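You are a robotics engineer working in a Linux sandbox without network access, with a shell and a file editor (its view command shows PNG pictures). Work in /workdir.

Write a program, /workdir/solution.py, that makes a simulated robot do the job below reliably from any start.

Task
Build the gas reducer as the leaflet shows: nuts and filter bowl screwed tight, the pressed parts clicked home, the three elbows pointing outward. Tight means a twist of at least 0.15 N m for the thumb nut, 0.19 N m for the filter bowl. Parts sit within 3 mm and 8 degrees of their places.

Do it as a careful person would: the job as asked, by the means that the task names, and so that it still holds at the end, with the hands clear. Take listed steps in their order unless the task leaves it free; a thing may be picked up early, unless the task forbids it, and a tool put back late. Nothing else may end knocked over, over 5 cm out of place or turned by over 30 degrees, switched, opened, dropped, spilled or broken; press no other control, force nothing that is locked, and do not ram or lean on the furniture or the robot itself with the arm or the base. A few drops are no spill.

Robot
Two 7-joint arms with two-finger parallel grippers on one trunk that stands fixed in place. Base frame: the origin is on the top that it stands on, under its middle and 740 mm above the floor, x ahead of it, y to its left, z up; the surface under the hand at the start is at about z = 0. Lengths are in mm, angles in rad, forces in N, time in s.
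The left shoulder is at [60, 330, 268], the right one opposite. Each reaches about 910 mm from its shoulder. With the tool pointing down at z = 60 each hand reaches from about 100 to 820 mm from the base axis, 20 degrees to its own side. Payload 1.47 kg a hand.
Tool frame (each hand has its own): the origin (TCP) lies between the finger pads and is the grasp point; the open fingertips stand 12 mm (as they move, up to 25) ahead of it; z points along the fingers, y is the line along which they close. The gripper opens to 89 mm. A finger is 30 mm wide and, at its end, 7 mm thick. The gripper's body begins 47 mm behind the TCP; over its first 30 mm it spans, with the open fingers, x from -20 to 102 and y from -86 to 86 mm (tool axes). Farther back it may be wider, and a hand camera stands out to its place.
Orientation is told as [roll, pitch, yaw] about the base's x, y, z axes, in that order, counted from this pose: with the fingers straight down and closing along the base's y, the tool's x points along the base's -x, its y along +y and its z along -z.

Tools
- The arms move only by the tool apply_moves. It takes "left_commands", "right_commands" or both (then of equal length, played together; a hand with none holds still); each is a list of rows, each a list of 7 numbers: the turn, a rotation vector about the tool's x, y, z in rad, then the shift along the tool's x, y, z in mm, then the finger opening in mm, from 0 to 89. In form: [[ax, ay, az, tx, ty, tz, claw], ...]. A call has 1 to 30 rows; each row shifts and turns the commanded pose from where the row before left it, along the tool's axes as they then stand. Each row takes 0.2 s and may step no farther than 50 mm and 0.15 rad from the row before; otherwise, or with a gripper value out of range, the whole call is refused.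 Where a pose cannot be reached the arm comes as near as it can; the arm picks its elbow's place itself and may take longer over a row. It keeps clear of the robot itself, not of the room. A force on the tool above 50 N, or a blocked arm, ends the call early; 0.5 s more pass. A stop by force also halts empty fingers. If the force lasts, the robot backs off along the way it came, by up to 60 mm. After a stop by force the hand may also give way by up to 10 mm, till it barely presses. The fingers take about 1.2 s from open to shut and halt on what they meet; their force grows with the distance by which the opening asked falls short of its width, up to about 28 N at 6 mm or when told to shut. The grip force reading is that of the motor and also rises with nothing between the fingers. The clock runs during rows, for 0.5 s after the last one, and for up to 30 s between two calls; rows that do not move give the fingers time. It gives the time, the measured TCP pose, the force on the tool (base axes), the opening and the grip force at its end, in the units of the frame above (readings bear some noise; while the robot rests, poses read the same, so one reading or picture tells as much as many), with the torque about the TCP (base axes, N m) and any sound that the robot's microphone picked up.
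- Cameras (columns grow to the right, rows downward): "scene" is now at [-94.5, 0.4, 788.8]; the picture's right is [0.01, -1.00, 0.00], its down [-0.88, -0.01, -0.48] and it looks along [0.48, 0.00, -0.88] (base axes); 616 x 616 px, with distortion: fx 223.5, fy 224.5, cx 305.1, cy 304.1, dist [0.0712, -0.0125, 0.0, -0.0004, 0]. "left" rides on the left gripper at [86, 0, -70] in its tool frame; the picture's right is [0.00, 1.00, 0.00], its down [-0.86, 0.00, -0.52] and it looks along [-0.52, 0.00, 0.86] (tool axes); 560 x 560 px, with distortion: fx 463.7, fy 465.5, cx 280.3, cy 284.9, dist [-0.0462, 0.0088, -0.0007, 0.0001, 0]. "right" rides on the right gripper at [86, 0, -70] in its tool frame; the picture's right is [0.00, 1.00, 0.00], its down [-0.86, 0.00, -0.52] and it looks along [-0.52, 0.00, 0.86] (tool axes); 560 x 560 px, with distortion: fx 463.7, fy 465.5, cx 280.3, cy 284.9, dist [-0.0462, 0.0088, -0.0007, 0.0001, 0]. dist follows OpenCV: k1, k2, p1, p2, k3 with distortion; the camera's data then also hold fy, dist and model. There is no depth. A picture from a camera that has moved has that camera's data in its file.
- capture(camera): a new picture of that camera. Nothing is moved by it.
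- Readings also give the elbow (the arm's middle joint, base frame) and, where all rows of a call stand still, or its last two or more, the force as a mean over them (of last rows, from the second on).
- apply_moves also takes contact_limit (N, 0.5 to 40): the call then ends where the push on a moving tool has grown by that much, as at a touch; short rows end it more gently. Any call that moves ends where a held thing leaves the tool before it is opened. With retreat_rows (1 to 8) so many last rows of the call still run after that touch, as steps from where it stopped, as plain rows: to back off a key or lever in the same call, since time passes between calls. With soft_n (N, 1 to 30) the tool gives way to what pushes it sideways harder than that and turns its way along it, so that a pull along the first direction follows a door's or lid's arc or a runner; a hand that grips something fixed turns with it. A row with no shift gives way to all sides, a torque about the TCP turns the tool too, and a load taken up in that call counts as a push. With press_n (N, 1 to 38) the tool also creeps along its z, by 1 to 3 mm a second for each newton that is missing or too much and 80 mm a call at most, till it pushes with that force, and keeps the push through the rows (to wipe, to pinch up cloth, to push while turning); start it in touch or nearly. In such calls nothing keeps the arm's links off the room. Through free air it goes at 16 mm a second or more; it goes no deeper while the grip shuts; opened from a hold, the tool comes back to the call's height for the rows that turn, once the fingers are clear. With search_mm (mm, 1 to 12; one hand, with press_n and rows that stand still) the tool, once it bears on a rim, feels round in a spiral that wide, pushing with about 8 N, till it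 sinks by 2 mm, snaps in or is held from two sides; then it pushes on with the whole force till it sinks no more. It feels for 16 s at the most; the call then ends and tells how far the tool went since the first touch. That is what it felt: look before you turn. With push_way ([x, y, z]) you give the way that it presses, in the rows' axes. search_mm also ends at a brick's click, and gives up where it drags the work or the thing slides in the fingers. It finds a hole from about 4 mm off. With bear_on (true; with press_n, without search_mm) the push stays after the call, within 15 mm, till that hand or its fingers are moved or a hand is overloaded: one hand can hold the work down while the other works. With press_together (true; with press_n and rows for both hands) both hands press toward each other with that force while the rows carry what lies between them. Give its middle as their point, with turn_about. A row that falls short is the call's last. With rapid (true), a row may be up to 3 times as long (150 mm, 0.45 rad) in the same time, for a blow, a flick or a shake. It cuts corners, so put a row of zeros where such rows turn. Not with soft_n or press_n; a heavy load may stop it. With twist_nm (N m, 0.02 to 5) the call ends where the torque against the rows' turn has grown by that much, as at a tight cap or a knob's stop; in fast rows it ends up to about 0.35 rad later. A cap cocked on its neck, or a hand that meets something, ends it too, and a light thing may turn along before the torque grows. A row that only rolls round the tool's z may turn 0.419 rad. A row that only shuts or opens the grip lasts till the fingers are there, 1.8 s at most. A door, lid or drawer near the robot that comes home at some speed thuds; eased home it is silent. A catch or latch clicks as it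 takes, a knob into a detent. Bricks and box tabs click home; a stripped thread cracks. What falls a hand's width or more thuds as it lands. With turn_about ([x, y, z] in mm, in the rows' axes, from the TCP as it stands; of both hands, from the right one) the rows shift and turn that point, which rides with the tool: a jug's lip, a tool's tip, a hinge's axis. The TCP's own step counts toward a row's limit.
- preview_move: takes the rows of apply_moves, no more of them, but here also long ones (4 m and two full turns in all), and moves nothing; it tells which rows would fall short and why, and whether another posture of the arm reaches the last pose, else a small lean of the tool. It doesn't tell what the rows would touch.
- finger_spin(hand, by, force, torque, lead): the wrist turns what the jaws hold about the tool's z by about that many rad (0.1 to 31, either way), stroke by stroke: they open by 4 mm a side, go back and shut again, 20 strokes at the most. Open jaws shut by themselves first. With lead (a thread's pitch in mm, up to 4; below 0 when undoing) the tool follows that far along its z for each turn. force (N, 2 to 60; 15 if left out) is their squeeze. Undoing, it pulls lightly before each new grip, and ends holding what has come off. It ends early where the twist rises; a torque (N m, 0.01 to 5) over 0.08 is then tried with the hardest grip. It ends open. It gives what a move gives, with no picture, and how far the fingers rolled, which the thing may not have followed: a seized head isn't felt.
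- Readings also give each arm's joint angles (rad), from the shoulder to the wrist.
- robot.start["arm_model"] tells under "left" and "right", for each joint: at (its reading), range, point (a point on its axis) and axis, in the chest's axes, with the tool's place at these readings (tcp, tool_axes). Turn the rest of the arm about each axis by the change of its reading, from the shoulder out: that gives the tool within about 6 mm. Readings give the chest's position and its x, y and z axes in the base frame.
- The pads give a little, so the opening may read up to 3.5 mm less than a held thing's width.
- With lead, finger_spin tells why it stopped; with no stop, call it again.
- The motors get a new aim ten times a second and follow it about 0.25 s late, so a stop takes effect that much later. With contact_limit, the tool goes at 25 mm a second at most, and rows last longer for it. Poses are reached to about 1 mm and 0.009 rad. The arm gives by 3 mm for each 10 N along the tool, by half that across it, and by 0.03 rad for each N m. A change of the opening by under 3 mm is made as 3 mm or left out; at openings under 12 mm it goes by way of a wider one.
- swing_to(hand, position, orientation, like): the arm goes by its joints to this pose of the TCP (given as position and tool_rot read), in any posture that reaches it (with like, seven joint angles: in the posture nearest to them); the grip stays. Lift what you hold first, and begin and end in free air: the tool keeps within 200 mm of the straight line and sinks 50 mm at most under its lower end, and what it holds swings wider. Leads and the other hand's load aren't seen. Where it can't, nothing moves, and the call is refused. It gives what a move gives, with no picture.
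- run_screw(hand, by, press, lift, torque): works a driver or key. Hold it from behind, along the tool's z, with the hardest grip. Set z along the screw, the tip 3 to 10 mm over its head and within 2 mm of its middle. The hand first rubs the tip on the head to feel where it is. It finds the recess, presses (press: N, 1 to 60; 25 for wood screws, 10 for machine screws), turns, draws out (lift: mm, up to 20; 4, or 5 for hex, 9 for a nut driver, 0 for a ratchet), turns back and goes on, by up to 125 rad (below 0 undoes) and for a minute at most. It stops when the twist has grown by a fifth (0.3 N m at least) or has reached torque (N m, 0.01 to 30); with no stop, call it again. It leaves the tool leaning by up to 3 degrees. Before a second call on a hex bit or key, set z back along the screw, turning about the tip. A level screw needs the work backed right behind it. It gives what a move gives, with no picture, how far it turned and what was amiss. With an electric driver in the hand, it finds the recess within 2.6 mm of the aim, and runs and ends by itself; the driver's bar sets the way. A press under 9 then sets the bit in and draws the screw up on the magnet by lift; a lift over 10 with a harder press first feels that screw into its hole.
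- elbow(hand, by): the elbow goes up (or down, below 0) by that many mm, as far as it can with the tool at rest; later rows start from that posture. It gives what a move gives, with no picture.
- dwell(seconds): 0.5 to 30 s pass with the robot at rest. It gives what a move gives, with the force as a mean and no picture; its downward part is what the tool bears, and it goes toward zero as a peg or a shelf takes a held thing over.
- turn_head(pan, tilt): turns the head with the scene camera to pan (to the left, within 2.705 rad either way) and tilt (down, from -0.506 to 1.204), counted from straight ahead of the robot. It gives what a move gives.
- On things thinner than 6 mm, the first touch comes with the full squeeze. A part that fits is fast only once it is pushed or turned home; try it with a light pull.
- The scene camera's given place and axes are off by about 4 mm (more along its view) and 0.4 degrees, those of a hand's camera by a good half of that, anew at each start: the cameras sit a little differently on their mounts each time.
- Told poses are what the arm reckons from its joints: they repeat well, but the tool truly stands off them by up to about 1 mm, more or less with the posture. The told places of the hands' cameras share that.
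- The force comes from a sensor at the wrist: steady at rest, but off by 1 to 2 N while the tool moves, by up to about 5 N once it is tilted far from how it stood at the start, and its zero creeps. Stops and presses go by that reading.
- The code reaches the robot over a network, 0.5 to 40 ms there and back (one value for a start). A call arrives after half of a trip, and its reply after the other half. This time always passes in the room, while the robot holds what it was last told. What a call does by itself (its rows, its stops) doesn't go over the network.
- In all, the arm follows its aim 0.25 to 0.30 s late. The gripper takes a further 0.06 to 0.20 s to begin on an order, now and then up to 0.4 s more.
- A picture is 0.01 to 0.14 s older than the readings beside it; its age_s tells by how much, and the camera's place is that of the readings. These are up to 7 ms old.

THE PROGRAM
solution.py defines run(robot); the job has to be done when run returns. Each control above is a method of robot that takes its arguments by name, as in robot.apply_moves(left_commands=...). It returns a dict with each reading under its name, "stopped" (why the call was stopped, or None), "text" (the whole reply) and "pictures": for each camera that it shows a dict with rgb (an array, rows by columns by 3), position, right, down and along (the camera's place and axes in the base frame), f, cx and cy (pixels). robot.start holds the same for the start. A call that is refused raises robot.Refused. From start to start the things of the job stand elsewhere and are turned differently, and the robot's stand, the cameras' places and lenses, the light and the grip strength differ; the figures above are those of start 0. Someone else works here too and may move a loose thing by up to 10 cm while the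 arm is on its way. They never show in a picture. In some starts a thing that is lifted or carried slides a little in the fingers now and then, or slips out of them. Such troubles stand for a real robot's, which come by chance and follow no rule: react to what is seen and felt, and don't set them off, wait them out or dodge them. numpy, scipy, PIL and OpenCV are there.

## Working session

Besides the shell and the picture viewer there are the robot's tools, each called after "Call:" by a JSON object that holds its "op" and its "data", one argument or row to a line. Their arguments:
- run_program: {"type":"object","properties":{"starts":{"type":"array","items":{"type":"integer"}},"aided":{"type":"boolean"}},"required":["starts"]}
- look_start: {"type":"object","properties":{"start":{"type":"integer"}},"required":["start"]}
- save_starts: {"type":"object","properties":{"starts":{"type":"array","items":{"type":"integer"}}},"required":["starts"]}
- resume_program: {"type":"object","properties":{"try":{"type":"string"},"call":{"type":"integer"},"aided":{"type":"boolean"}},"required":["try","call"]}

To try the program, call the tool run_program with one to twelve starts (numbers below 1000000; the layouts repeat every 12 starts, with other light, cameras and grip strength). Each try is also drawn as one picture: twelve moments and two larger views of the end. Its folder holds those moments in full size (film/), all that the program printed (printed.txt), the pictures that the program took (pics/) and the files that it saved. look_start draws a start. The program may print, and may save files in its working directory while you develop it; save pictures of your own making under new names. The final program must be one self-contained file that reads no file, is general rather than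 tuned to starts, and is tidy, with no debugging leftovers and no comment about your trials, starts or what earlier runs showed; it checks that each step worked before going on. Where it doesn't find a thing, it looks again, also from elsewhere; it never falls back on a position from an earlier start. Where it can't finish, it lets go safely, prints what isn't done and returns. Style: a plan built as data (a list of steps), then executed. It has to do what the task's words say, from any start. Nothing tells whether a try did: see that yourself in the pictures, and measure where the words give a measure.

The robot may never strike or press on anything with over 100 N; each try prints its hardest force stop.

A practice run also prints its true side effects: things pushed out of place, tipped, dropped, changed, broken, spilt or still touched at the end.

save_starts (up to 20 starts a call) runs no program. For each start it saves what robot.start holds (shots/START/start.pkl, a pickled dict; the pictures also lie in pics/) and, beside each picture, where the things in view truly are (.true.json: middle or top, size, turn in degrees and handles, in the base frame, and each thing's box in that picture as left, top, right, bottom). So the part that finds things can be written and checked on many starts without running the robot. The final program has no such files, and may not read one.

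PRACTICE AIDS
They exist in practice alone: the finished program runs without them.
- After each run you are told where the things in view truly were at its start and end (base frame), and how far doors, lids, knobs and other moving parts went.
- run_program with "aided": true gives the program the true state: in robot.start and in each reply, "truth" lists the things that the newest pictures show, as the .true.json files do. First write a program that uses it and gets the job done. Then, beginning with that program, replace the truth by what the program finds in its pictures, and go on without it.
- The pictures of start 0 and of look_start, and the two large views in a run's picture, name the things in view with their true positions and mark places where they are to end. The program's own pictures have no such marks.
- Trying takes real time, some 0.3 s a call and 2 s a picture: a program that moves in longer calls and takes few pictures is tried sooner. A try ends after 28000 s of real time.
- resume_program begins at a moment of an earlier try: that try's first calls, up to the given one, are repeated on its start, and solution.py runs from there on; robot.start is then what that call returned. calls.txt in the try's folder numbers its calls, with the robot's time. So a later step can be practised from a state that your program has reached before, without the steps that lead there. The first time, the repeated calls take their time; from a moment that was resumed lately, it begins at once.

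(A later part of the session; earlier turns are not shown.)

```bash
        arm.line(Pose((*tool.p[:2], arm.aim.p[2]), tool.R))
        if arm.line(tool.raised(4), contact_limit=5)["stopped"]:
            raise Trouble("something is in the way on the table")
        arm.feel(tool.raised(-5))
        if arm.load:
            part = self.let_go(arm)
            self.loose.append(Part(part.kind, part.pose, {part.kind: 1.0}))

    def put_aside(self, arm):
        """Lays what the hand holds on the table, the way up that comes easiest."""
        load, things, options = arm.load, self.things(), []
        for rank, spot in enumerate(self.free_spots(load)):
            for rest, spin, yaw in itertools.product(load.kind.rests, yaws(load.kind.folds or 24), yaws(8)):
                goal = load.kind.shape.resting(turn(EZ * yaw) @ rest @ turn(EZ * spin), spot)
                tool = goal @ load.pose.inv
                lean = angle_between(tool.axis, -EZ)
                if lean < 1.2 and abs(tool.R[2, 1]) < 0.14 and (not spin or abs(rest[2, 2]) < 0.99):
                    options.append((self.effort(arm, tool) + lean + rank / 2 + 2 * (not load.kind.usual(rest)), goal, tool))
        for _, goal, tool in sorted(options, key=first)[:60]:
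            if (room_to_open(tool, arm.width, SLACKS[-1], things) > 0 and arm.chain.reaches(tool, things)
                    and arm.route(tool.raised(TRAVEL_HEIGHT + 3), things, [tool], tries=2)):
                return self.set_down(arm, goal)
        raise Trouble(f"there is no place to put the {load.kind.name} down")

    def restage(self, part, aims):
        """Puts the part where, and as, it can be taken to its aims(pose); failing that, at least more upright."""
        kind, things = part.kind, self.things(without=part)
        now = min(kind.rests, key=lambda rest: norm(rest[2] - part.pose.R[2]) if kind.folds == 1
                  else abs(rest[2, 2] - part.pose.axis[2]))
        if kind.folds != 1 and abs(now[2, 2]) < 0.99:
            now = now @ turn(EZ * (heading(now[2]) - heading(part.pose.R[2])))
        better = [rest for rest in kind.rests[:3] if rest[2, 2] > now[2, 2] + 0.5 and (kind.lies <= (rest[2, 2] < 0.9))]
        for final, rests in ((True, [now] + better), (False, better)):
            for spot, rest in itertools.product(self.free_spots(part), rests):
                count = 1 if abs(rest[2, 2]) > 0.95 and not kind.folds else 8
                goals = [kind.shape.resting(turn(EZ * yaw) @ rest, spot) for yaw in yaws(count)]
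                if final:
                    goals = [goal for goal in goals if any(self.options(Part(kind, goal), *aims(goal), things))]
                if count == 1:
                    goals = [goal.turned(EZ * yaw, spot) for goal in goals for yaw in yaws(12)]
                move = goals and self.choose(part, [(0, goal) for goal in goals], TRAVEL_HEIGHT + 3)
                if move:
                    self.pick(part, move)
                    return self.set_down(move.arm, move.goal)
        raise Trouble(f"the {kind.name} cannot be gripped where it lies")


E
cat > dev/src/70_build.py <<'E'
# ---------------------------------------------------------------- building

class Job(Hands):
    """The actions that the plan is made of."""

    def __init__(self, robot):
        super().__init__(robot)
        self.last_seen = None  # where to begin looking for the part in work

    def prepare(self):
        def all_found():
            kinds = [part.kind for part in self.loose if part.whole]
            return all(kinds.count(kind) >= sum(step.kind is kind for step in PLAN) for kind in KINDS)

        self.find_fixtures()
        for arm in self.arms:
            self.calibrate(arm)
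        self.survey(self.body((-60, 0, 0)), 380, all_found)

    def sight_body(self, arm, view):
        """Corrects the body's place as this camera sees it from here."""
        others = self.assembly() + ([(arm.load.kind.shape, arm.pose @ arm.load.pose)] if arm.load else [])
        found = fit(BODY, self.body, [view], (2, 2, 0.7, 0, 0, 0.01), (8, 5, 3, 2), others)
        dbg('body', found.pose.p, round(found.pose.yaw, 4), round(found.score, 2), round(found.shown))
        if found.score > 0.35 and found.shown > 400:
            self.fixtures[BODY] = found.pose

    def top_near(self, step):
        """The height of the tallest thing over which the step's part comes down."""
        tops = [step.mouth]
        for shape, pose in [(BODY, Pose())] + [(done.kind.shape, pose) for done, pose in self.built.items()]:
            points = pose(shape.balls[:, :3])
            tops += list(points[np.linalg.norm(points[:, :2] - step.place, axis=1) < step.kind.shape.radius + 8, 2])
        return max(tops)

    def aims(self, step, pose):
        """The priced poses in which a part that now lies like this may be let go, the rise over them and the tilts."""
        kind = step.kind
        if "point" in step.then:
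            turns = [(abs(yaw) + bool(yaw), yaw) for yaw in np.arange(-4, 5) * 0.35]
        else:
            turns = [(0, yaw + (0 if kind.folds else pose.yaw)) for yaw in yaws(kind.folds or 24)]
        height = step.seat + step.proud
        if pose.axis[2] < 0.9:
            height = max(height, step.mouth - 5)
        goals = [(price, self.body @ step.at(height, yaw)) for price, yaw in turns]
        return goals, max(self.top_near(step) + 16, TRAVEL_HEIGHT) - height, (0.0,) if kind in UPRIGHT_ONLY else TILTS

    def held_height(self, arm):
        if not arm.load:
            raise Trouble("the part left the fingers on its way in")
        return (self.body.inv @ arm.pose @ arm.load.pose).p[2]

    def insert(self, step, move):
        """Brings the held part over its place and feels it in."""
        arm, wanted, rest = move.arm, self.body.inv @ move.goal, step.seat + step.proud
        for _ in range(3):
            self.sight_body(arm, self.bring(arm, self.body @ wanted, move.rise))
            tool = self.body @ wanted @ arm.load.pose.inv
            if room_to_open(tool, arm.width, 0, self.things()) < -0.5:
                raise Trouble(f"the {step.kind.name} sits askew in the fingers")
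            arm.line(tool.raised(move.rise - 2))
            arm.line(tool.raised(self.top_near(step) + 3 - wanted.p[2]), step=10, rest=2)
            stopped = arm.feel(tool.raised(rest - 3.5 - wanted.p[2]))
            dbg('touch', stopped, (self.body.inv @ arm.pose @ arm.load.pose).p - step.at(rest).p if arm.load else None)
            for searched in range(3):
                before = self.held_height(arm)
                if not stopped or before < rest + 1.3 and (searched or step.mouth > rest + 2):
                    break
                reply = arm.send(arm.still(4), press_n=6, search_mm=4, push_way=(-arm.pose.R[2]).tolist())
                dbg('search', (self.body.inv @ arm.pose @ arm.load.pose).p - step.at(rest).p if arm.load else None, str(reply['stopped'])[28:90])
                if self.held_height(arm) > before - 2:
                    break
            if self.held_height(arm) < max(rest + 1.5, step.mouth - 3):
                return
            self.carry(arm, straight(arm.aim, Pose((*arm.aim.p[:2], tool.p[2] + move.rise), arm.aim.R), step=10))
        raise Trouble(f"the {step.kind.name} does not go in")

    def measure(self, step, view, pose):
        """The fit, in the body's frame, of the part that should stand at its place, turned about as in this pose."""
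        shape, others = step.kind.shape, [(BODY, self.body), *self.assembly(without=step)]
        fits = [fit(shape, self.body @ flat_pose(*step.place, height, pose.yaw), [view],
                    (0.3, 0.3, 1.5, 0.015, 0.015, 0.1 * bool(step.kind.folds)), (7, 5, 3, 2), others)
                for height in np.arange(step.seat, step.seat + step.proud + 6, 2.5)]
        found = max(fits, key=lambda found: found.score)
        found.pose = self.body.inv @ found.pose
        dbg('measure', found.pose.p - step.at(step.seat).p, found.pose.axis[:2] * 57.3, 'yaw', round(wrap(found.pose.yaw - step.yaw) * 57.3, 1), round(found.score, 2), round(found.shown))
        return found

    def examine(self, arm, step):
        """Makes sure that the step's part stands in its place, looking from other sides where in doubt."""
        pose, view = self.built[step], arm.look()
        for turned in (None, 1.6, -3.2):
            if turned:
                top = self.body(pose((0, 0, 2 * step.kind.shape.half[2] + 2)))
                view = self.watch(top, 200, along=[arm.pose.yaw + turned], arms=[arm]) or view
            self.sight_body(arm, view)
            found = self.measure(step, view, pose)
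            if found.score > 0.45 and -2.5 < found.pose.p[2] - step.seat < step.proud + 2.5:
                self.built[step] = found.pose
                return
        del self.built[step]
        raise Trouble(f"the {step.kind.name} does not show in its place")

    def set_in(self, step):
        for _ in range(4):
            part = self.find(step.kind, self.last_seen)
            self.last_seen = part.middle
            move = self.choose(part, *self.aims(step, part.pose))
            if move:
                break
            self.restage(part, lambda pose: self.aims(step, pose))
            self.last_seen = self.loose[-1].middle
        else:
            raise Trouble(f"no grip was found for the {step.kind.name}")
        self.pick(part, move)
        for arm in self.arms:
            arm.clicks = 0
        self.insert(step, move)
        self.release(move.arm, step)

    def release(self, arm, step):
        self.built[step] = self.body.inv @ self.let_go(arm).pose
        self.examine(arm, step)

    def stand_over(self, step, sweeps, opening):
        """Brings a hand over the start of the handiest of the sweeps, each a list of tool poses in the body's frame."""
        things, options = self.things(without=step), []
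        for sweep in sweeps:
            tools = [self.body @ tool for tool in sweep]
            room = clearance(placed(hand_balls(round(opening)), *tools, tools[0].raised(20)), things, 6)
            if room > 0.8:
                options += [(4 / room + self.effort(arm, tools[0]) + self.effort(arm, tools[-1]) + (arm not in self.busy)
                             + abs(wrap(tools[0].yaw - arm.pose.yaw)) / 3, arm, sweep, tools) for arm in self.arms]
        for _, arm, sweep, tools in sorted(options, key=first)[:24]:
            if arm.chain.reaches(tools[0], things) and self.go(arm, tools[0].raised(45), tools):
                return arm, sweep
        raise Trouble(f"the {step.kind.name} cannot be reached from above")

    def straddle(self, arm, step, tool, opening):
        """Lowers the open fingers round the step's part."""
        arm.grip(opening)
        arm.line((self.body @ tool).raised(30))
        if arm.line(self.body @ tool, rest=2, contact_limit=5)["stopped"]:
            raise Trouble(f"the fingers met something beside the {step.kind.name}")

    def point(self, step):
        """Turns an elbow in its port till it points outward."""
        pinch = step.kind.pinches[0]
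        holds = [grasp_at(Pose(), pinch, yaw, 0.0, aside).tool for yaw in yaws(2) for aside in (0, 7, -7)]

        def sweep(hold):
            pose = self.built[step]
            return [step.at(pose.p[2], yaw) @ hold for yaw in np.linspace(wrap(pose.yaw - step.yaw), 0, 8)]

        for _ in range(4):
            sweeps = [sweep(hold) for hold in holds]
            arm, chosen = self.stand_over(step, sweeps, pinch.width + 7)
            self.examine(arm, step)
            if abs(wrap(self.built[step].yaw - step.yaw)) < 0.05:
                return
            hold = holds[sweeps.index(chosen)]
            tools = sweep(hold)
            self.straddle(arm, step, tools[0], pinch.width + 7)
            arm.grip(pinch.width - 4)
            arm.send(arm.rows(through([arm.aim] + [self.body @ tool for tool in tools[1:]])) + arm.still(2))
            arm.load = Part(step.kind, hold.inv)
            del self.built[step]
            self.built[step] = self.body.inv @ self.let_go(arm).pose
        raise Trouble(f"the {step.kind.name} does not turn to point outward")

    def press(self, step):
        """Presses on the part's top with the shut fingers, harder and harder, till it clicks."""
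        if any(arm.clicks for arm in self.arms):
            return
        height = 2 * step.kind.shape.half[2] + tip_reach(0)
        top = self.built[step].p + EZ * height
        arm, (tool, _) = self.stand_over(step, [[Pose(top + EZ * down, attitude(yaw)) for down in (0, -4)]
                                                for yaw in yaws(16)], 0)
        self.examine(arm, step)
        tool = self.body @ Pose(self.built[step].p + EZ * height, tool.R)
        arm.grip(0)
        arm.line(tool.raised(5), step=15, rest=2)
        arm.feel(tool.raised(-5))
        dbg('top', round(self.body.inv(arm.pose.p)[2] - height - step.seat, 2))
        for force in (12, 20, 28, 34, 38):
            if not arm.clicks:
                arm.send(arm.still(6), press_n=force)
                dbg('pressed', force, round(self.body.inv(arm.pose.p)[2] - height - step.seat, 2), arm.force, arm.clicks)
        arm.line(tool.raised(25), step=10)
        arm.grip(50)
        self.examine(arm, step)
        if not arm.clicks:
            dbg('NO CLICK')

    def screw(self, step):
        """Runs a nut or the bowl down its thread and tightens it."""
        pinch, height = step.kind.pinches[0], self.built[step].p[2]
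        sweeps = [[grasp.tool, grasp.tool.raised(step.seat - height)] for grasp in grasps([pinch], step.at(height), [0.0])]
        arm, (tool, seated) = self.stand_over(step, sweeps, pinch.width + 9)
        self.sight_body(arm, arm.look())
        self.straddle(arm, step, tool, pinch.width + 9)
        for _ in range(6):
            reply = arm.note(self.robot.finger_spin(hand=arm.side, by=25, force=20, lead=step.pitch,
                                                    torque=step.torque * TORQUE_MARGIN))
            dbg('spun', self.body.inv(arm.pose.p) - seated.p, reply.get('fingers rolled'), reply['stopped'])
            if reply["stopped"]:
                break
        down = self.body.inv(arm.pose.p)[2] < seated.p[2] + 2.5
        arm.rise(50, rest=3)
        self.built[step] = step.at(step.seat)
        self.examine(arm, step)
        if "torque" not in (reply["stopped"] or "") or not down:
            raise Trouble(f"the {step.kind.name} did not come tight on its seat")

    def recover(self):
        """Frees the hands after something has gone wrong."""
        for arm in self.busy:
            self.last_seen = arm.pose.p * (1, 1, 0)
            self.withdraw(arm)
            if arm.load:
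                self.put_aside(arm)

    def carry_out(self, step):
        """Does one step of the plan, trying again where it can; tells whether it is done."""
        self.last_seen = self.body(step.at(0).p)
        for attempt in range(ATTEMPTS):
            try:
                dbg('=====', step.kind.name)
                if attempt:
                    self.recover()
                for arm in self.busy:
                    if abs(arm.q[2]) > 1.3 or attempt > 2:
                        self.park(arm)
                if step not in self.built:
                    self.set_in(step)
                for action in step.then:
                    getattr(self, action)(step)
                return True
            except (Trouble, self.robot.Refused) as trouble:
                print(f"{step.kind.name}: {trouble}")
        return False

    def stand_back(self):
        for action in (self.recover, *(lambda arm=arm: self.park(arm) for arm in self.busy)):
            try:
                action()
            except (Trouble, self.robot.Refused) as trouble:
                print(trouble)


def run(robot):
    job, to_do = Job(robot), list(PLAN)
    try:
        job.prepare()
        while to_do and job.carry_out(to_do[0]):
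            to_do.pop(0)
    except (Trouble, robot.Refused) as trouble:
        print(trouble)
    job.stand_back()
    print("Not done: " + ", ".join(step.kind.name for step in to_do) if to_do else "The gas reducer is built.")
E
python3 - <<'E'
p='/workdir/dev/src/45_plan.py';s=open(p).read()
s=s.replace('''IN_PORT = dict(''','''ATTEMPTS = 5  # at each step
TORQUE_MARGIN = 1.5
UPRIGHT_ONLY = (PIN, COVER, NUT, CAP)  # set in with the fingers straight down
IN_PORT = dict(''')
open(p,'w').write(s)
p='/workdir/dev/src/50_bench.py';s=open(p).read()
s=s.replace('''    def assembly(self):
        return [(step.kind.shape, self.body @ pose) for step, pose in self.built.items()]''','''    def assembly(self, without=None):
        return [(step.kind.shape, self.body @ pose) for step, pose in self.built.items() if step is not without]''').replace("*self.fixtures.items(), *self.assembly(),","*self.fixtures.items(), *self.assembly(without),")
open(p,'w').write(s)
p='/workdir/dev/src/30_models.py';s=open(p).read()
s=s.replace('''else DOWN for down in downs]
''','''else DOWN for down in downs]

    def usual(self, rest):
        return abs(rest[2, 2]) < 0.3 and abs(rest[2, 0]) < (0.5 if self.folds else 2) if self.lies else rest[2, 2] > 0.99
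''')
open(p,'w').write(s)
E
grep -n "usual" dev/src/35_scan.py; python3 -c "
exec(open('dev/tools.py').read())
for k in KINDS: print(k.name,[(r[2].round(2).tolist(),bool(k.usual(r))) for r in k.rests])"; cat dev/testscan.py
```

```text
150:                usual = rest is kind.rests[0] if kind.lies else rest[2, 2] > 0.99
153:                hits += [(worth * (1 if usual else 0.88), kind, pose, usual) for worth, pose in found[:1] + other_way[:1]]
156:        for rough, kind, pose, usual in hits[:8]:
161:                    fits.append((worth * (0.3 + found.score) * (1 if usual else 0.88), kind, found.pose))
inlet bung [([-1.0, -0.0, 0.0], True), ([0.0, 0.0, -1.0], False), ([0.0, 0.0, 1.0], False)]
temperature sensor [([-1.0, 0.0, -0.04], True), ([0.0, 0.0, -1.0], False), ([0.0, 0.0, 1.0], False)]
valve pin [([-1.0, 0.0, -0.0], False), ([0.0, 0.0, 1.0], True), ([0.0, 0.0, -1.0], False)]
valve lever [([0.0, 0.0, 1.0], True), ([0.0, 0.0, -1.0], False), ([-0.25, -0.97, 0.0], False), ([-0.25, 0.97, 0.0], False), ([0.84, -0.55, 0.0], False), ([0.84, 0.55, 0.0], False), ([1.0, 0.0, 0.0], False), ([-1.0, 0.0, 0.0], False)]
diaphragm [([0.0, 0.0, 1.0], True), ([0.0, 0.0, -1.0], False), ([-0.56, -0.0, -0.83], False)]
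main spring [([-1.0, 0.0, 0.0], False), ([0.0, 0.0, -1.0], False), ([0.0, 0.0, 1.0], True)]
spring seat [([0.0, 0.0, -1.0], False), ([0.0, 0.0, 1.0], True), ([-0.74, -0.0, 0.68], False), ([-1.0, 0.0, 0.0], False)]
cover [([0.0, 0.0, 1.0], True), ([-0.77, 0.0, -0.64], False), ([-0.47, -0.41, -0.78], False), ([-0.47, 0.41, -0.78], False), ([0.0, 0.0, -1.0], False)]
thumb nut [([0.0, 0.0, -1.0], False), ([0.0, 0.0, 1.0], True), ([-0.68, -0.0, 0.73], False), ([-1.0, 0.0, -0.0], False)]
adjuster cap [([0.0, 0.0, -1.0], False), ([0.0, 0.0, 1.0], True), ([-1.0, 0.0, 0.0], False)]
filter element [([-1.0, 0.0, 0.0], False), ([0.0, 0.0, 1.0], True), ([0.0, 0.0, -1.0], False)]
ring magnet [([0.0, 0.0, -1.0], False), ([0.0, 0.0, 1.0], True), ([-1.0, -0.0, 0.0], False)]
filter bowl [([-1.0, -0.0, -0.0], True), ([0.0, 0.0, -1.0], False), ([0.0, 0.0, 1.0], False)]
gas elbow [([-0.13, -0.99, 0.0], True), ([-0.13, 0.99, 0.0], True), ([-0.21, -0.03, -0.98], False), ([0.99, 0.13, 0.0], False), ([0.7, -0.09, -0.71], False), ([-1.0, 0.0, 0.0], False)]
water elbow [([-0.08, 1.0, 0.0], True), ([-0.08, -1.0, 0.0], True), ([-0.15, 0.02, -0.99], False), ([0.99, 0.13, 0.0], False), ([0.7, -0.09, -0.71], False), ([-1.0, 0.0, 0.0], False)]
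exec(open('/workdir/dev/tools.py').read())
K=list({id(k):k for k in KN.values()}.values());ims=[]
for s in map(int,sys.argv[2:]):
    r=Run(8,s);T=truths(r);v=r.view(0);t0=time.time();out=table_outline(v);I=load(r.dir+'/idx.pkl')
    scr=[(HEAD_POLE,Pose()),(ARM_FOOT,flat_pose(60,330)),(ARM_FOOT,flat_pose(60,-330))]
    class Rb: start=load(f'/workdir/shots/{s%12}/start.pkl')
    lk=[];log=open(r.dir+'/log.txt').read().split("capture")[0].split('\n')
    for h in('left','right'):
        a=Arm(Rb,h);a.q=np.array(eval([l for l in log if "apply_moves {'"+h in l][-1].split(' q')[1].split()[0]));a.pose=a.chain.forward(a.q)[0];lk+=a.links()
    sc=Scan(v,out,scr+lk);P=[vec(x,y,0) for x in(220,420) for y in range(-500,501,200)]
    fb=sc.locate(BODY,P);B=fb.pose;Lf=Scan(v,out,scr+lk+[(BODY,B)]).locate(LEAFLET,[B((250,y,130)) for y in(-150,0,150)]).pose
    f=fit(LEAFLET,Lf,[v],(20,20,0,0,0,.1),(6,4,3,2));Lf=f.pose
    fl=Scan(v,out,scr+lk+[(BODY,B),(LEAFLET,Lf)]).locate(BLOCK,P);Bl=fl.pose;print(s,round(fb.score,2),round(fl.score,2),B.p,round(B.yaw,2),Bl.p,Lf.p,round(Lf.yaw,2),round(f.score,2),round(time.time()-t0,1),[ (t['centre'],t['size'],t['yaw']) for t in T if t['name']=='leaflet'])
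    if sys.argv[1]=='x': continue
    got=set()
    for h in('right','left'):
        r.mounts[h].error=Pose();V=[r.view(i) for i in I[h][2]];t0=time.time()
        B=max(Scan(V[0],out,scr).placings(BODY,[turn(EZ*y)@B.R for y in(-.1,-.05,0,.05,.1)],B(BODY.middle),40),key=first)[1]
        f=fit(BODY,B,V[:1],(10,10,0,0,0,.05),(12,7,4))
        f=fit(BODY,f.pose,V,(5,5,1,0,0,.03),(12,7,4,3,2,2),mount=r.mounts[h]);B=f.pose
        print('  ',h,B.p,round(B.yaw,3),round(f.score,2),r.mounts[h].error.p,round(time.time()-t0,1),end=' ');t0=time.time()
        for i in I[h][3]+I[h][2][:1]:
            v=r.view(i);Bl=fit(BLOCK,Bl,[v],(10,10,0,0,0,.05),(14,8,4,2)).pose if v.sees(Bl(BLOCK.corners)).mean()>.5 else Bl
            ps=Scan(v,out,scr+[(LEAFLET,Lf)],[(BODY,B),(BLOCK,Bl)]).parts(K)
            for p in ps:
                t=min(T,key=lambda t:norm(t['centre']-p.middle));d=norm(t['centre']-p.middle)
                ok=(d<5 and KN.get(t['name']) is p.kind and abs(np.degrees(np.arccos(np.clip(p.pose.axis[2],-1,1)))-t['tilt'])<20) or (d>25 and p.kind in(BUNG,SENSOR,GAS_ELBOW) and not any(t['name']==p.kind.name for t in T))
                if ok and p.whole: got.add((p.kind.name,tuple(t['centre']) if d<5 else 0))
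                if not ok and (p.whole or d>30): ims.append(overlay(v,[p.thing],3,p.middle,40,label=f'{s}/{i} {p.kind.name} {p.whole}'))
        print(round(time.time()-t0,1))
    print('   got',len(got),[(t['name'],t['centre']) for t in T if (KN.get(t['name'],PIN).name,tuple(t['centre'])) not in got])
mont(ims[:28],7,f'/tmp/{sys.argv[1]}.png');print(len(ims))
```

```bash
cd /workdir; wc -l dev/src/*.py dev/*.py; cat dev/build.sh; cat dev/src/00_head.py dev/src/10_geometry.py dev/src/15_shapes.py
```

```text
    12 dev/src/00_head.py
    94 dev/src/10_geometry.py
   153 dev/src/15_shapes.py
   232 dev/src/20_view.py
   133 dev/src/30_models.py
   188 dev/src/35_scan.py
   296 dev/src/40_motion.py
    43 dev/src/45_plan.py
   223 dev/src/50_bench.py
   286 dev/src/60_job.py
   261 dev/src/70_build.py
    48 dev/base0.py
    15 dev/e1.py
    41 dev/e2.py
     5 dev/e3.py
    32 dev/e4.py
    39 dev/e5.py
    31 dev/e6.py
    29 dev/e7.py
    41 dev/fitbody.py
    39 dev/fitparts.py
    46 dev/harness.py
    14 dev/mont.py
    32 dev/testscan.py
   106 dev/tools.py
  2439 total
#!/bin/bash
# build.sh [experiment.py]: development build with the logging harness
cd /workdir; cat dev/src/*.py $1 dev/harness.py > solution.py; python3 -m py_compile solution.py
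"""Builds the gas reducer as its leaflet shows."""

import itertools
from dataclasses import dataclass, field
from functools import cached_property, lru_cache

import cv2
import numpy as np
from scipy import ndimage
from scipy.spatial import ConvexHull, cKDTree
from scipy.spatial.transform import Rotation

# ---------------------------------------------------------------- geometry

EX, EY, EZ = np.eye(3)
DOWN = np.diag([-1.0, 1.0, -1.0])


def first(entry):
    return entry[0]


def vec(*values):
    return np.array(values, float)


def norm(v):
    return float(np.linalg.norm(v))


def unit(v):
    return v / np.maximum(np.linalg.norm(v, axis=-1, keepdims=True), 1e-12)


def wrap(angle, period=2 * np.pi):
    return (angle + period / 2) % period - period / 2


def turn(rotvec):
    return cv2.Rodrigues(np.asarray(rotvec, float))[0]


def rotvec(R):
    return Rotation.from_matrix(R).as_rotvec()


def angle_between(a, b):
    return float(np.arccos(np.clip(unit(a) @ unit(b), -1, 1)))


def heading(v):
    return float(np.arctan2(v[1], v[0]))


def yaws(count):
    return np.arange(count) * 2 * np.pi / count


def swing(a, b):
    """The shortest turn that takes direction a to direction b."""
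    return turn(unit(np.cross(a, b)) * angle_between(a, b))


def attitude(yaw, tilt=0.0):
    """Tool axes; a positive tilt raises the camera's side of the hand."""
    return turn(EZ * yaw) @ turn(EY * tilt) @ DOWN


class Pose:
    def __init__(self, p=(0, 0, 0), R=None):
        self.p = np.array(p, float)
        self.R = np.eye(3) if R is None else np.array(R, float)

    def __call__(self, points):
        return np.asarray(points, float) @ self.R.T + self.p

    def __matmul__(self, other):
        return Pose(self(other.p), self.R @ other.R)

    @property
    def inv(self):
        return Pose(-self.R.T @ self.p, self.R.T)

    @property
    def axis(self):
        return self.R[:, 2]

    @property
    def yaw(self):
        return heading(self.R[:, 1]) - np.pi / 2

    def shifted(self, by):
        return Pose(self.p + by, self.R)

    def raised(self, by):
        return self.shifted(EZ * by)

    def turned(self, by, about):
        Q = turn(by)
        return Pose(about + Q @ (self.p - about), Q @ self.R)


def flat_pose(x, y, z=0.0, yaw=0.0):
    return Pose((x, y, z), turn(EZ * yaw))


# ---------------------------------------------------------------- shapes

@dataclass
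class Piece:
    """A skin of quadrilaterals: corners[i, j] is corner j of ring i, rings counted from the underside."""
    corners: np.ndarray
    colour: str
    smooth: bool = True
    drawn: bool = True

    def at(self, pose):
        return Piece(pose(self.corners), self.colour, self.smooth, self.drawn)

    @cached_property
    def dots(self):
        """The corners, and further points along the long edges."""
        here = self.corners.reshape(-1, 3)
        return np.vstack([here] + [spread(here, np.roll(self.corners, 1, k).reshape(-1, 3), 15)[0] for k in (0, 1)])


def lathe(colour, profile, x=0.0, y=0.0, sides=None, drawn=True):
    """A turned piece from (radius, height) pairs that run out along the underside, up, and in along the top."""
    r, z = np.array(profile, float).T
    count = sides or (24 if r.max() < 14 else 48)
    a = np.arange(count) * 2 * np.pi / count
    r = r * (1 if sides else 1 + 3.3 / count ** 2)
    corners = np.stack([np.outer(r, np.cos(a)) + x, np.outer(r, np.sin(a)) + y, np.outer(z, np.ones(count))], -1)
    return Piece(corners, colour, not sides, drawn)


def rod(colour, radius, z0, z1, x=0.0, y=0.0, bevel=0.0, **options):
    edge = [(radius, z1 - bevel), (radius - bevel, z1)] if bevel else [(radius, z1)]
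    return lathe(colour, [(0, z0), (radius, z0), *edge, (0, z1)], x, y, **options)


def tube(colour, inner, outer, z0, z1, x=0.0, y=0.0):
    half = (z0 + z1) / 2
    return lathe(colour, [(inner, half), (inner, z0), (outer, z0), (outer, z1), (inner, z1), (inner, half)], x, y)


def brick(colour, x0, x1, y0, y1, z0, z1, drawn=True):
    (x0, x1), (y0, y1) = sorted((x0, x1)), sorted((y0, y1))
    ring = np.array([(x0, y0), (x1, y0), (x1, y1), (x0, y1)], float)
    middle = np.tile(ring.mean(0), (4, 1))
    rings = [np.c_[xy, np.full(4, z)] for xy, z in ((middle, z0), (ring, z0), (ring, z1), (middle, z1))]
    return Piece(np.array(rings), colour, False, drawn)


def wedge(colour, toe, heel, half_width, z0, z1):
    """A piece that rises along x from its toe to its upright heel."""
    piece = brick(colour, toe, heel, -half_width, half_width, z0, z1)
    piece.corners[2:, :, 0] = heel - (heel - piece.corners[2:, :, 0]) * 0.005
    return piece


def spread(starts, ends, spacing):
    """Evenly spaced points on line segments, with the segment and the length that each stands for."""
    lengths = np.linalg.norm(ends - starts, axis=1)
    counts = np.where(lengths > 0.05, np.maximum(1, np.round(lengths / spacing)), 0).astype(int)
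    owner = np.repeat(np.arange(len(starts)), counts)
    share = (np.arange(counts.sum()) - np.repeat(np.cumsum(counts) - counts, counts) + 0.5) / counts[owner]
    return starts[owner] + (ends - starts)[owner] * share[:, None], owner, (lengths / np.maximum(counts, 1))[owner]


class Shape:
    def __init__(self, *pieces, spacing=1.6):
        self.pieces, self.spacing = pieces, spacing
        quads, normals, colours, edges = [], [], [], []
        for piece in pieces:
            here, beside = piece.corners, np.roll(piece.corners, -1, 1)
            quad = np.stack([here[:-1], beside[:-1], beside[1:], here[1:]], 2)
            normal = unit(np.cross(quad[:, :, 2] - quad[:, :, 0], quad[:, :, 3] - quad[:, :, 1]))
            quads.append(quad.reshape(-1, 4, 3))
            normals.append(normal.reshape(-1, 3))
            colours += [piece.colour] * len(quads[-1])
            rings = (here[1:-1], beside[1:-1], normal[:-1], normal[1:], True)
            seams = (here[:-1], here[1:], np.roll(normal, 1, 1), normal, not piece.smooth)
            for *arrays, creased in (rings, seams) if piece.drawn else ():
                a, b, left, right = (array.reshape(-1, 3) for array in arrays)
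                points, i, lengths = spread(a, b, spacing)
                sharp = creased & ((left * right).sum(1) < 0.8)
                edges.append((points, unit(b - a)[i], left[i], right[i], sharp[i], lengths))
        self.quads, self.normals = np.vstack(quads), np.vstack(normals)
        self.palette, self.colours = np.unique(colours, return_inverse=True)
        self.points, self.ways, self.left, self.right, self.sharp, self.lengths = map(np.concatenate, zip(*edges))
        self.corners = np.unique(self.quads.reshape(-1, 3).round(2), axis=0)
        self.middle = (self.corners.min(0) + self.corners.max(0)) / 2
        self.half = self.corners.max(0) - self.middle
        self.radius = float(np.linalg.norm(self.corners - self.middle, axis=1).max())

    @cached_property
    def patches(self):
        """Points spread over the surface, with their normals, colours and areas."""
        a, b, c, d = self.quads.transpose(1, 0, 2)
        low, high = (a + b) / 2, (c + d) / 2
        middles, strip, heights = spread(low, high, self.spacing)
        share = np.linalg.norm(middles - low[strip], axis=1) / np.linalg.norm(high - low, axis=1)[strip]
        starts, ends = (u[strip] + (v - u)[strip] * share[:, None] for u, v in ((a, d), (b, c)))
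        points, row, widths = spread(starts, ends, self.spacing)
        return points, self.normals[strip[row]], self.colours[strip[row]], widths * heights[row]

    def thinned(self, spacing):
        points = np.r_[self.corners, self.points, self.patches[0]]
        return points[np.unique((points / spacing).round(), axis=0, return_index=True)[1]]

    @cached_property
    def balls(self):
        points = self.thinned(5)
        return np.c_[points, np.zeros(len(points))]

    @cached_property
    def tree(self):
        return cKDTree(self.thinned(1.5))

    @cached_property
    def weight_centre(self):
        points, _, _, areas = self.patches
        return np.average(points, 0, areas)

    def resting(self, R, xy, floor=0.0):
        """The pose, turned by R, that has the middle over xy and the lowest point on the floor."""
        return Pose((*(xy[:2] - (R @ self.middle)[:2]), floor - (self.corners @ R[2]).min()), R)

    def hides(self, eye, points):
        """Which points lie behind this shape as seen from the eye, all in the shape's own frame."""
        hidden = np.zeros(len(points), bool)
        sight = points - eye
        reach = np.linalg.norm(sight, axis=1)
        sight = sight / reach[:, None]
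        near = np.flatnonzero(np.linalg.norm(np.cross(sight, self.middle - eye), axis=1) < self.radius)
        offsets = ((self.quads[:, 0] - eye) * self.normals).sum(1)
        facing = offsets < 0
        corners, normals, offsets = unit(self.quads[facing] - eye), self.normals[facing], offsets[facing]
        centres = unit(corners.sum(1))
        i, j = np.nonzero(sight[near] @ centres.T >= np.einsum("qck,qk->qc", corners, centres).min(1))
        i = near[i]
        walls = np.cross(corners, np.roll(corners, -1, 1))
        inside = (np.einsum("nck,nk->nc", walls[j], sight[i]) <= 1e-12).all(1)
        slope = np.minimum((normals[j] * sight[i]).sum(1), -1e-9)
        hidden[i[inside & (offsets[j] / slope < reach[i] - 0.7)]] = True
        return hidden


@lru_cache(maxsize=64)
def finger_shape(opening, margin=0.0):
    tip, half, m = tip_reach(opening), opening / 2, margin
    return Shape(*(brick("black", -wide - m, wide + m, side * (half + inner - m), side * (half + outer + m),
                         tip - back, tip - front + m)
                   for side in (-1, 1)
                   for wide, inner, outer, front, back in ((15, 0, 6.5, 0, 41), (8, 6, 12.5, 10, 41),
                                                           (16, 0, 19, 39, 75), (8, 12, 48, 44, 85))))
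```

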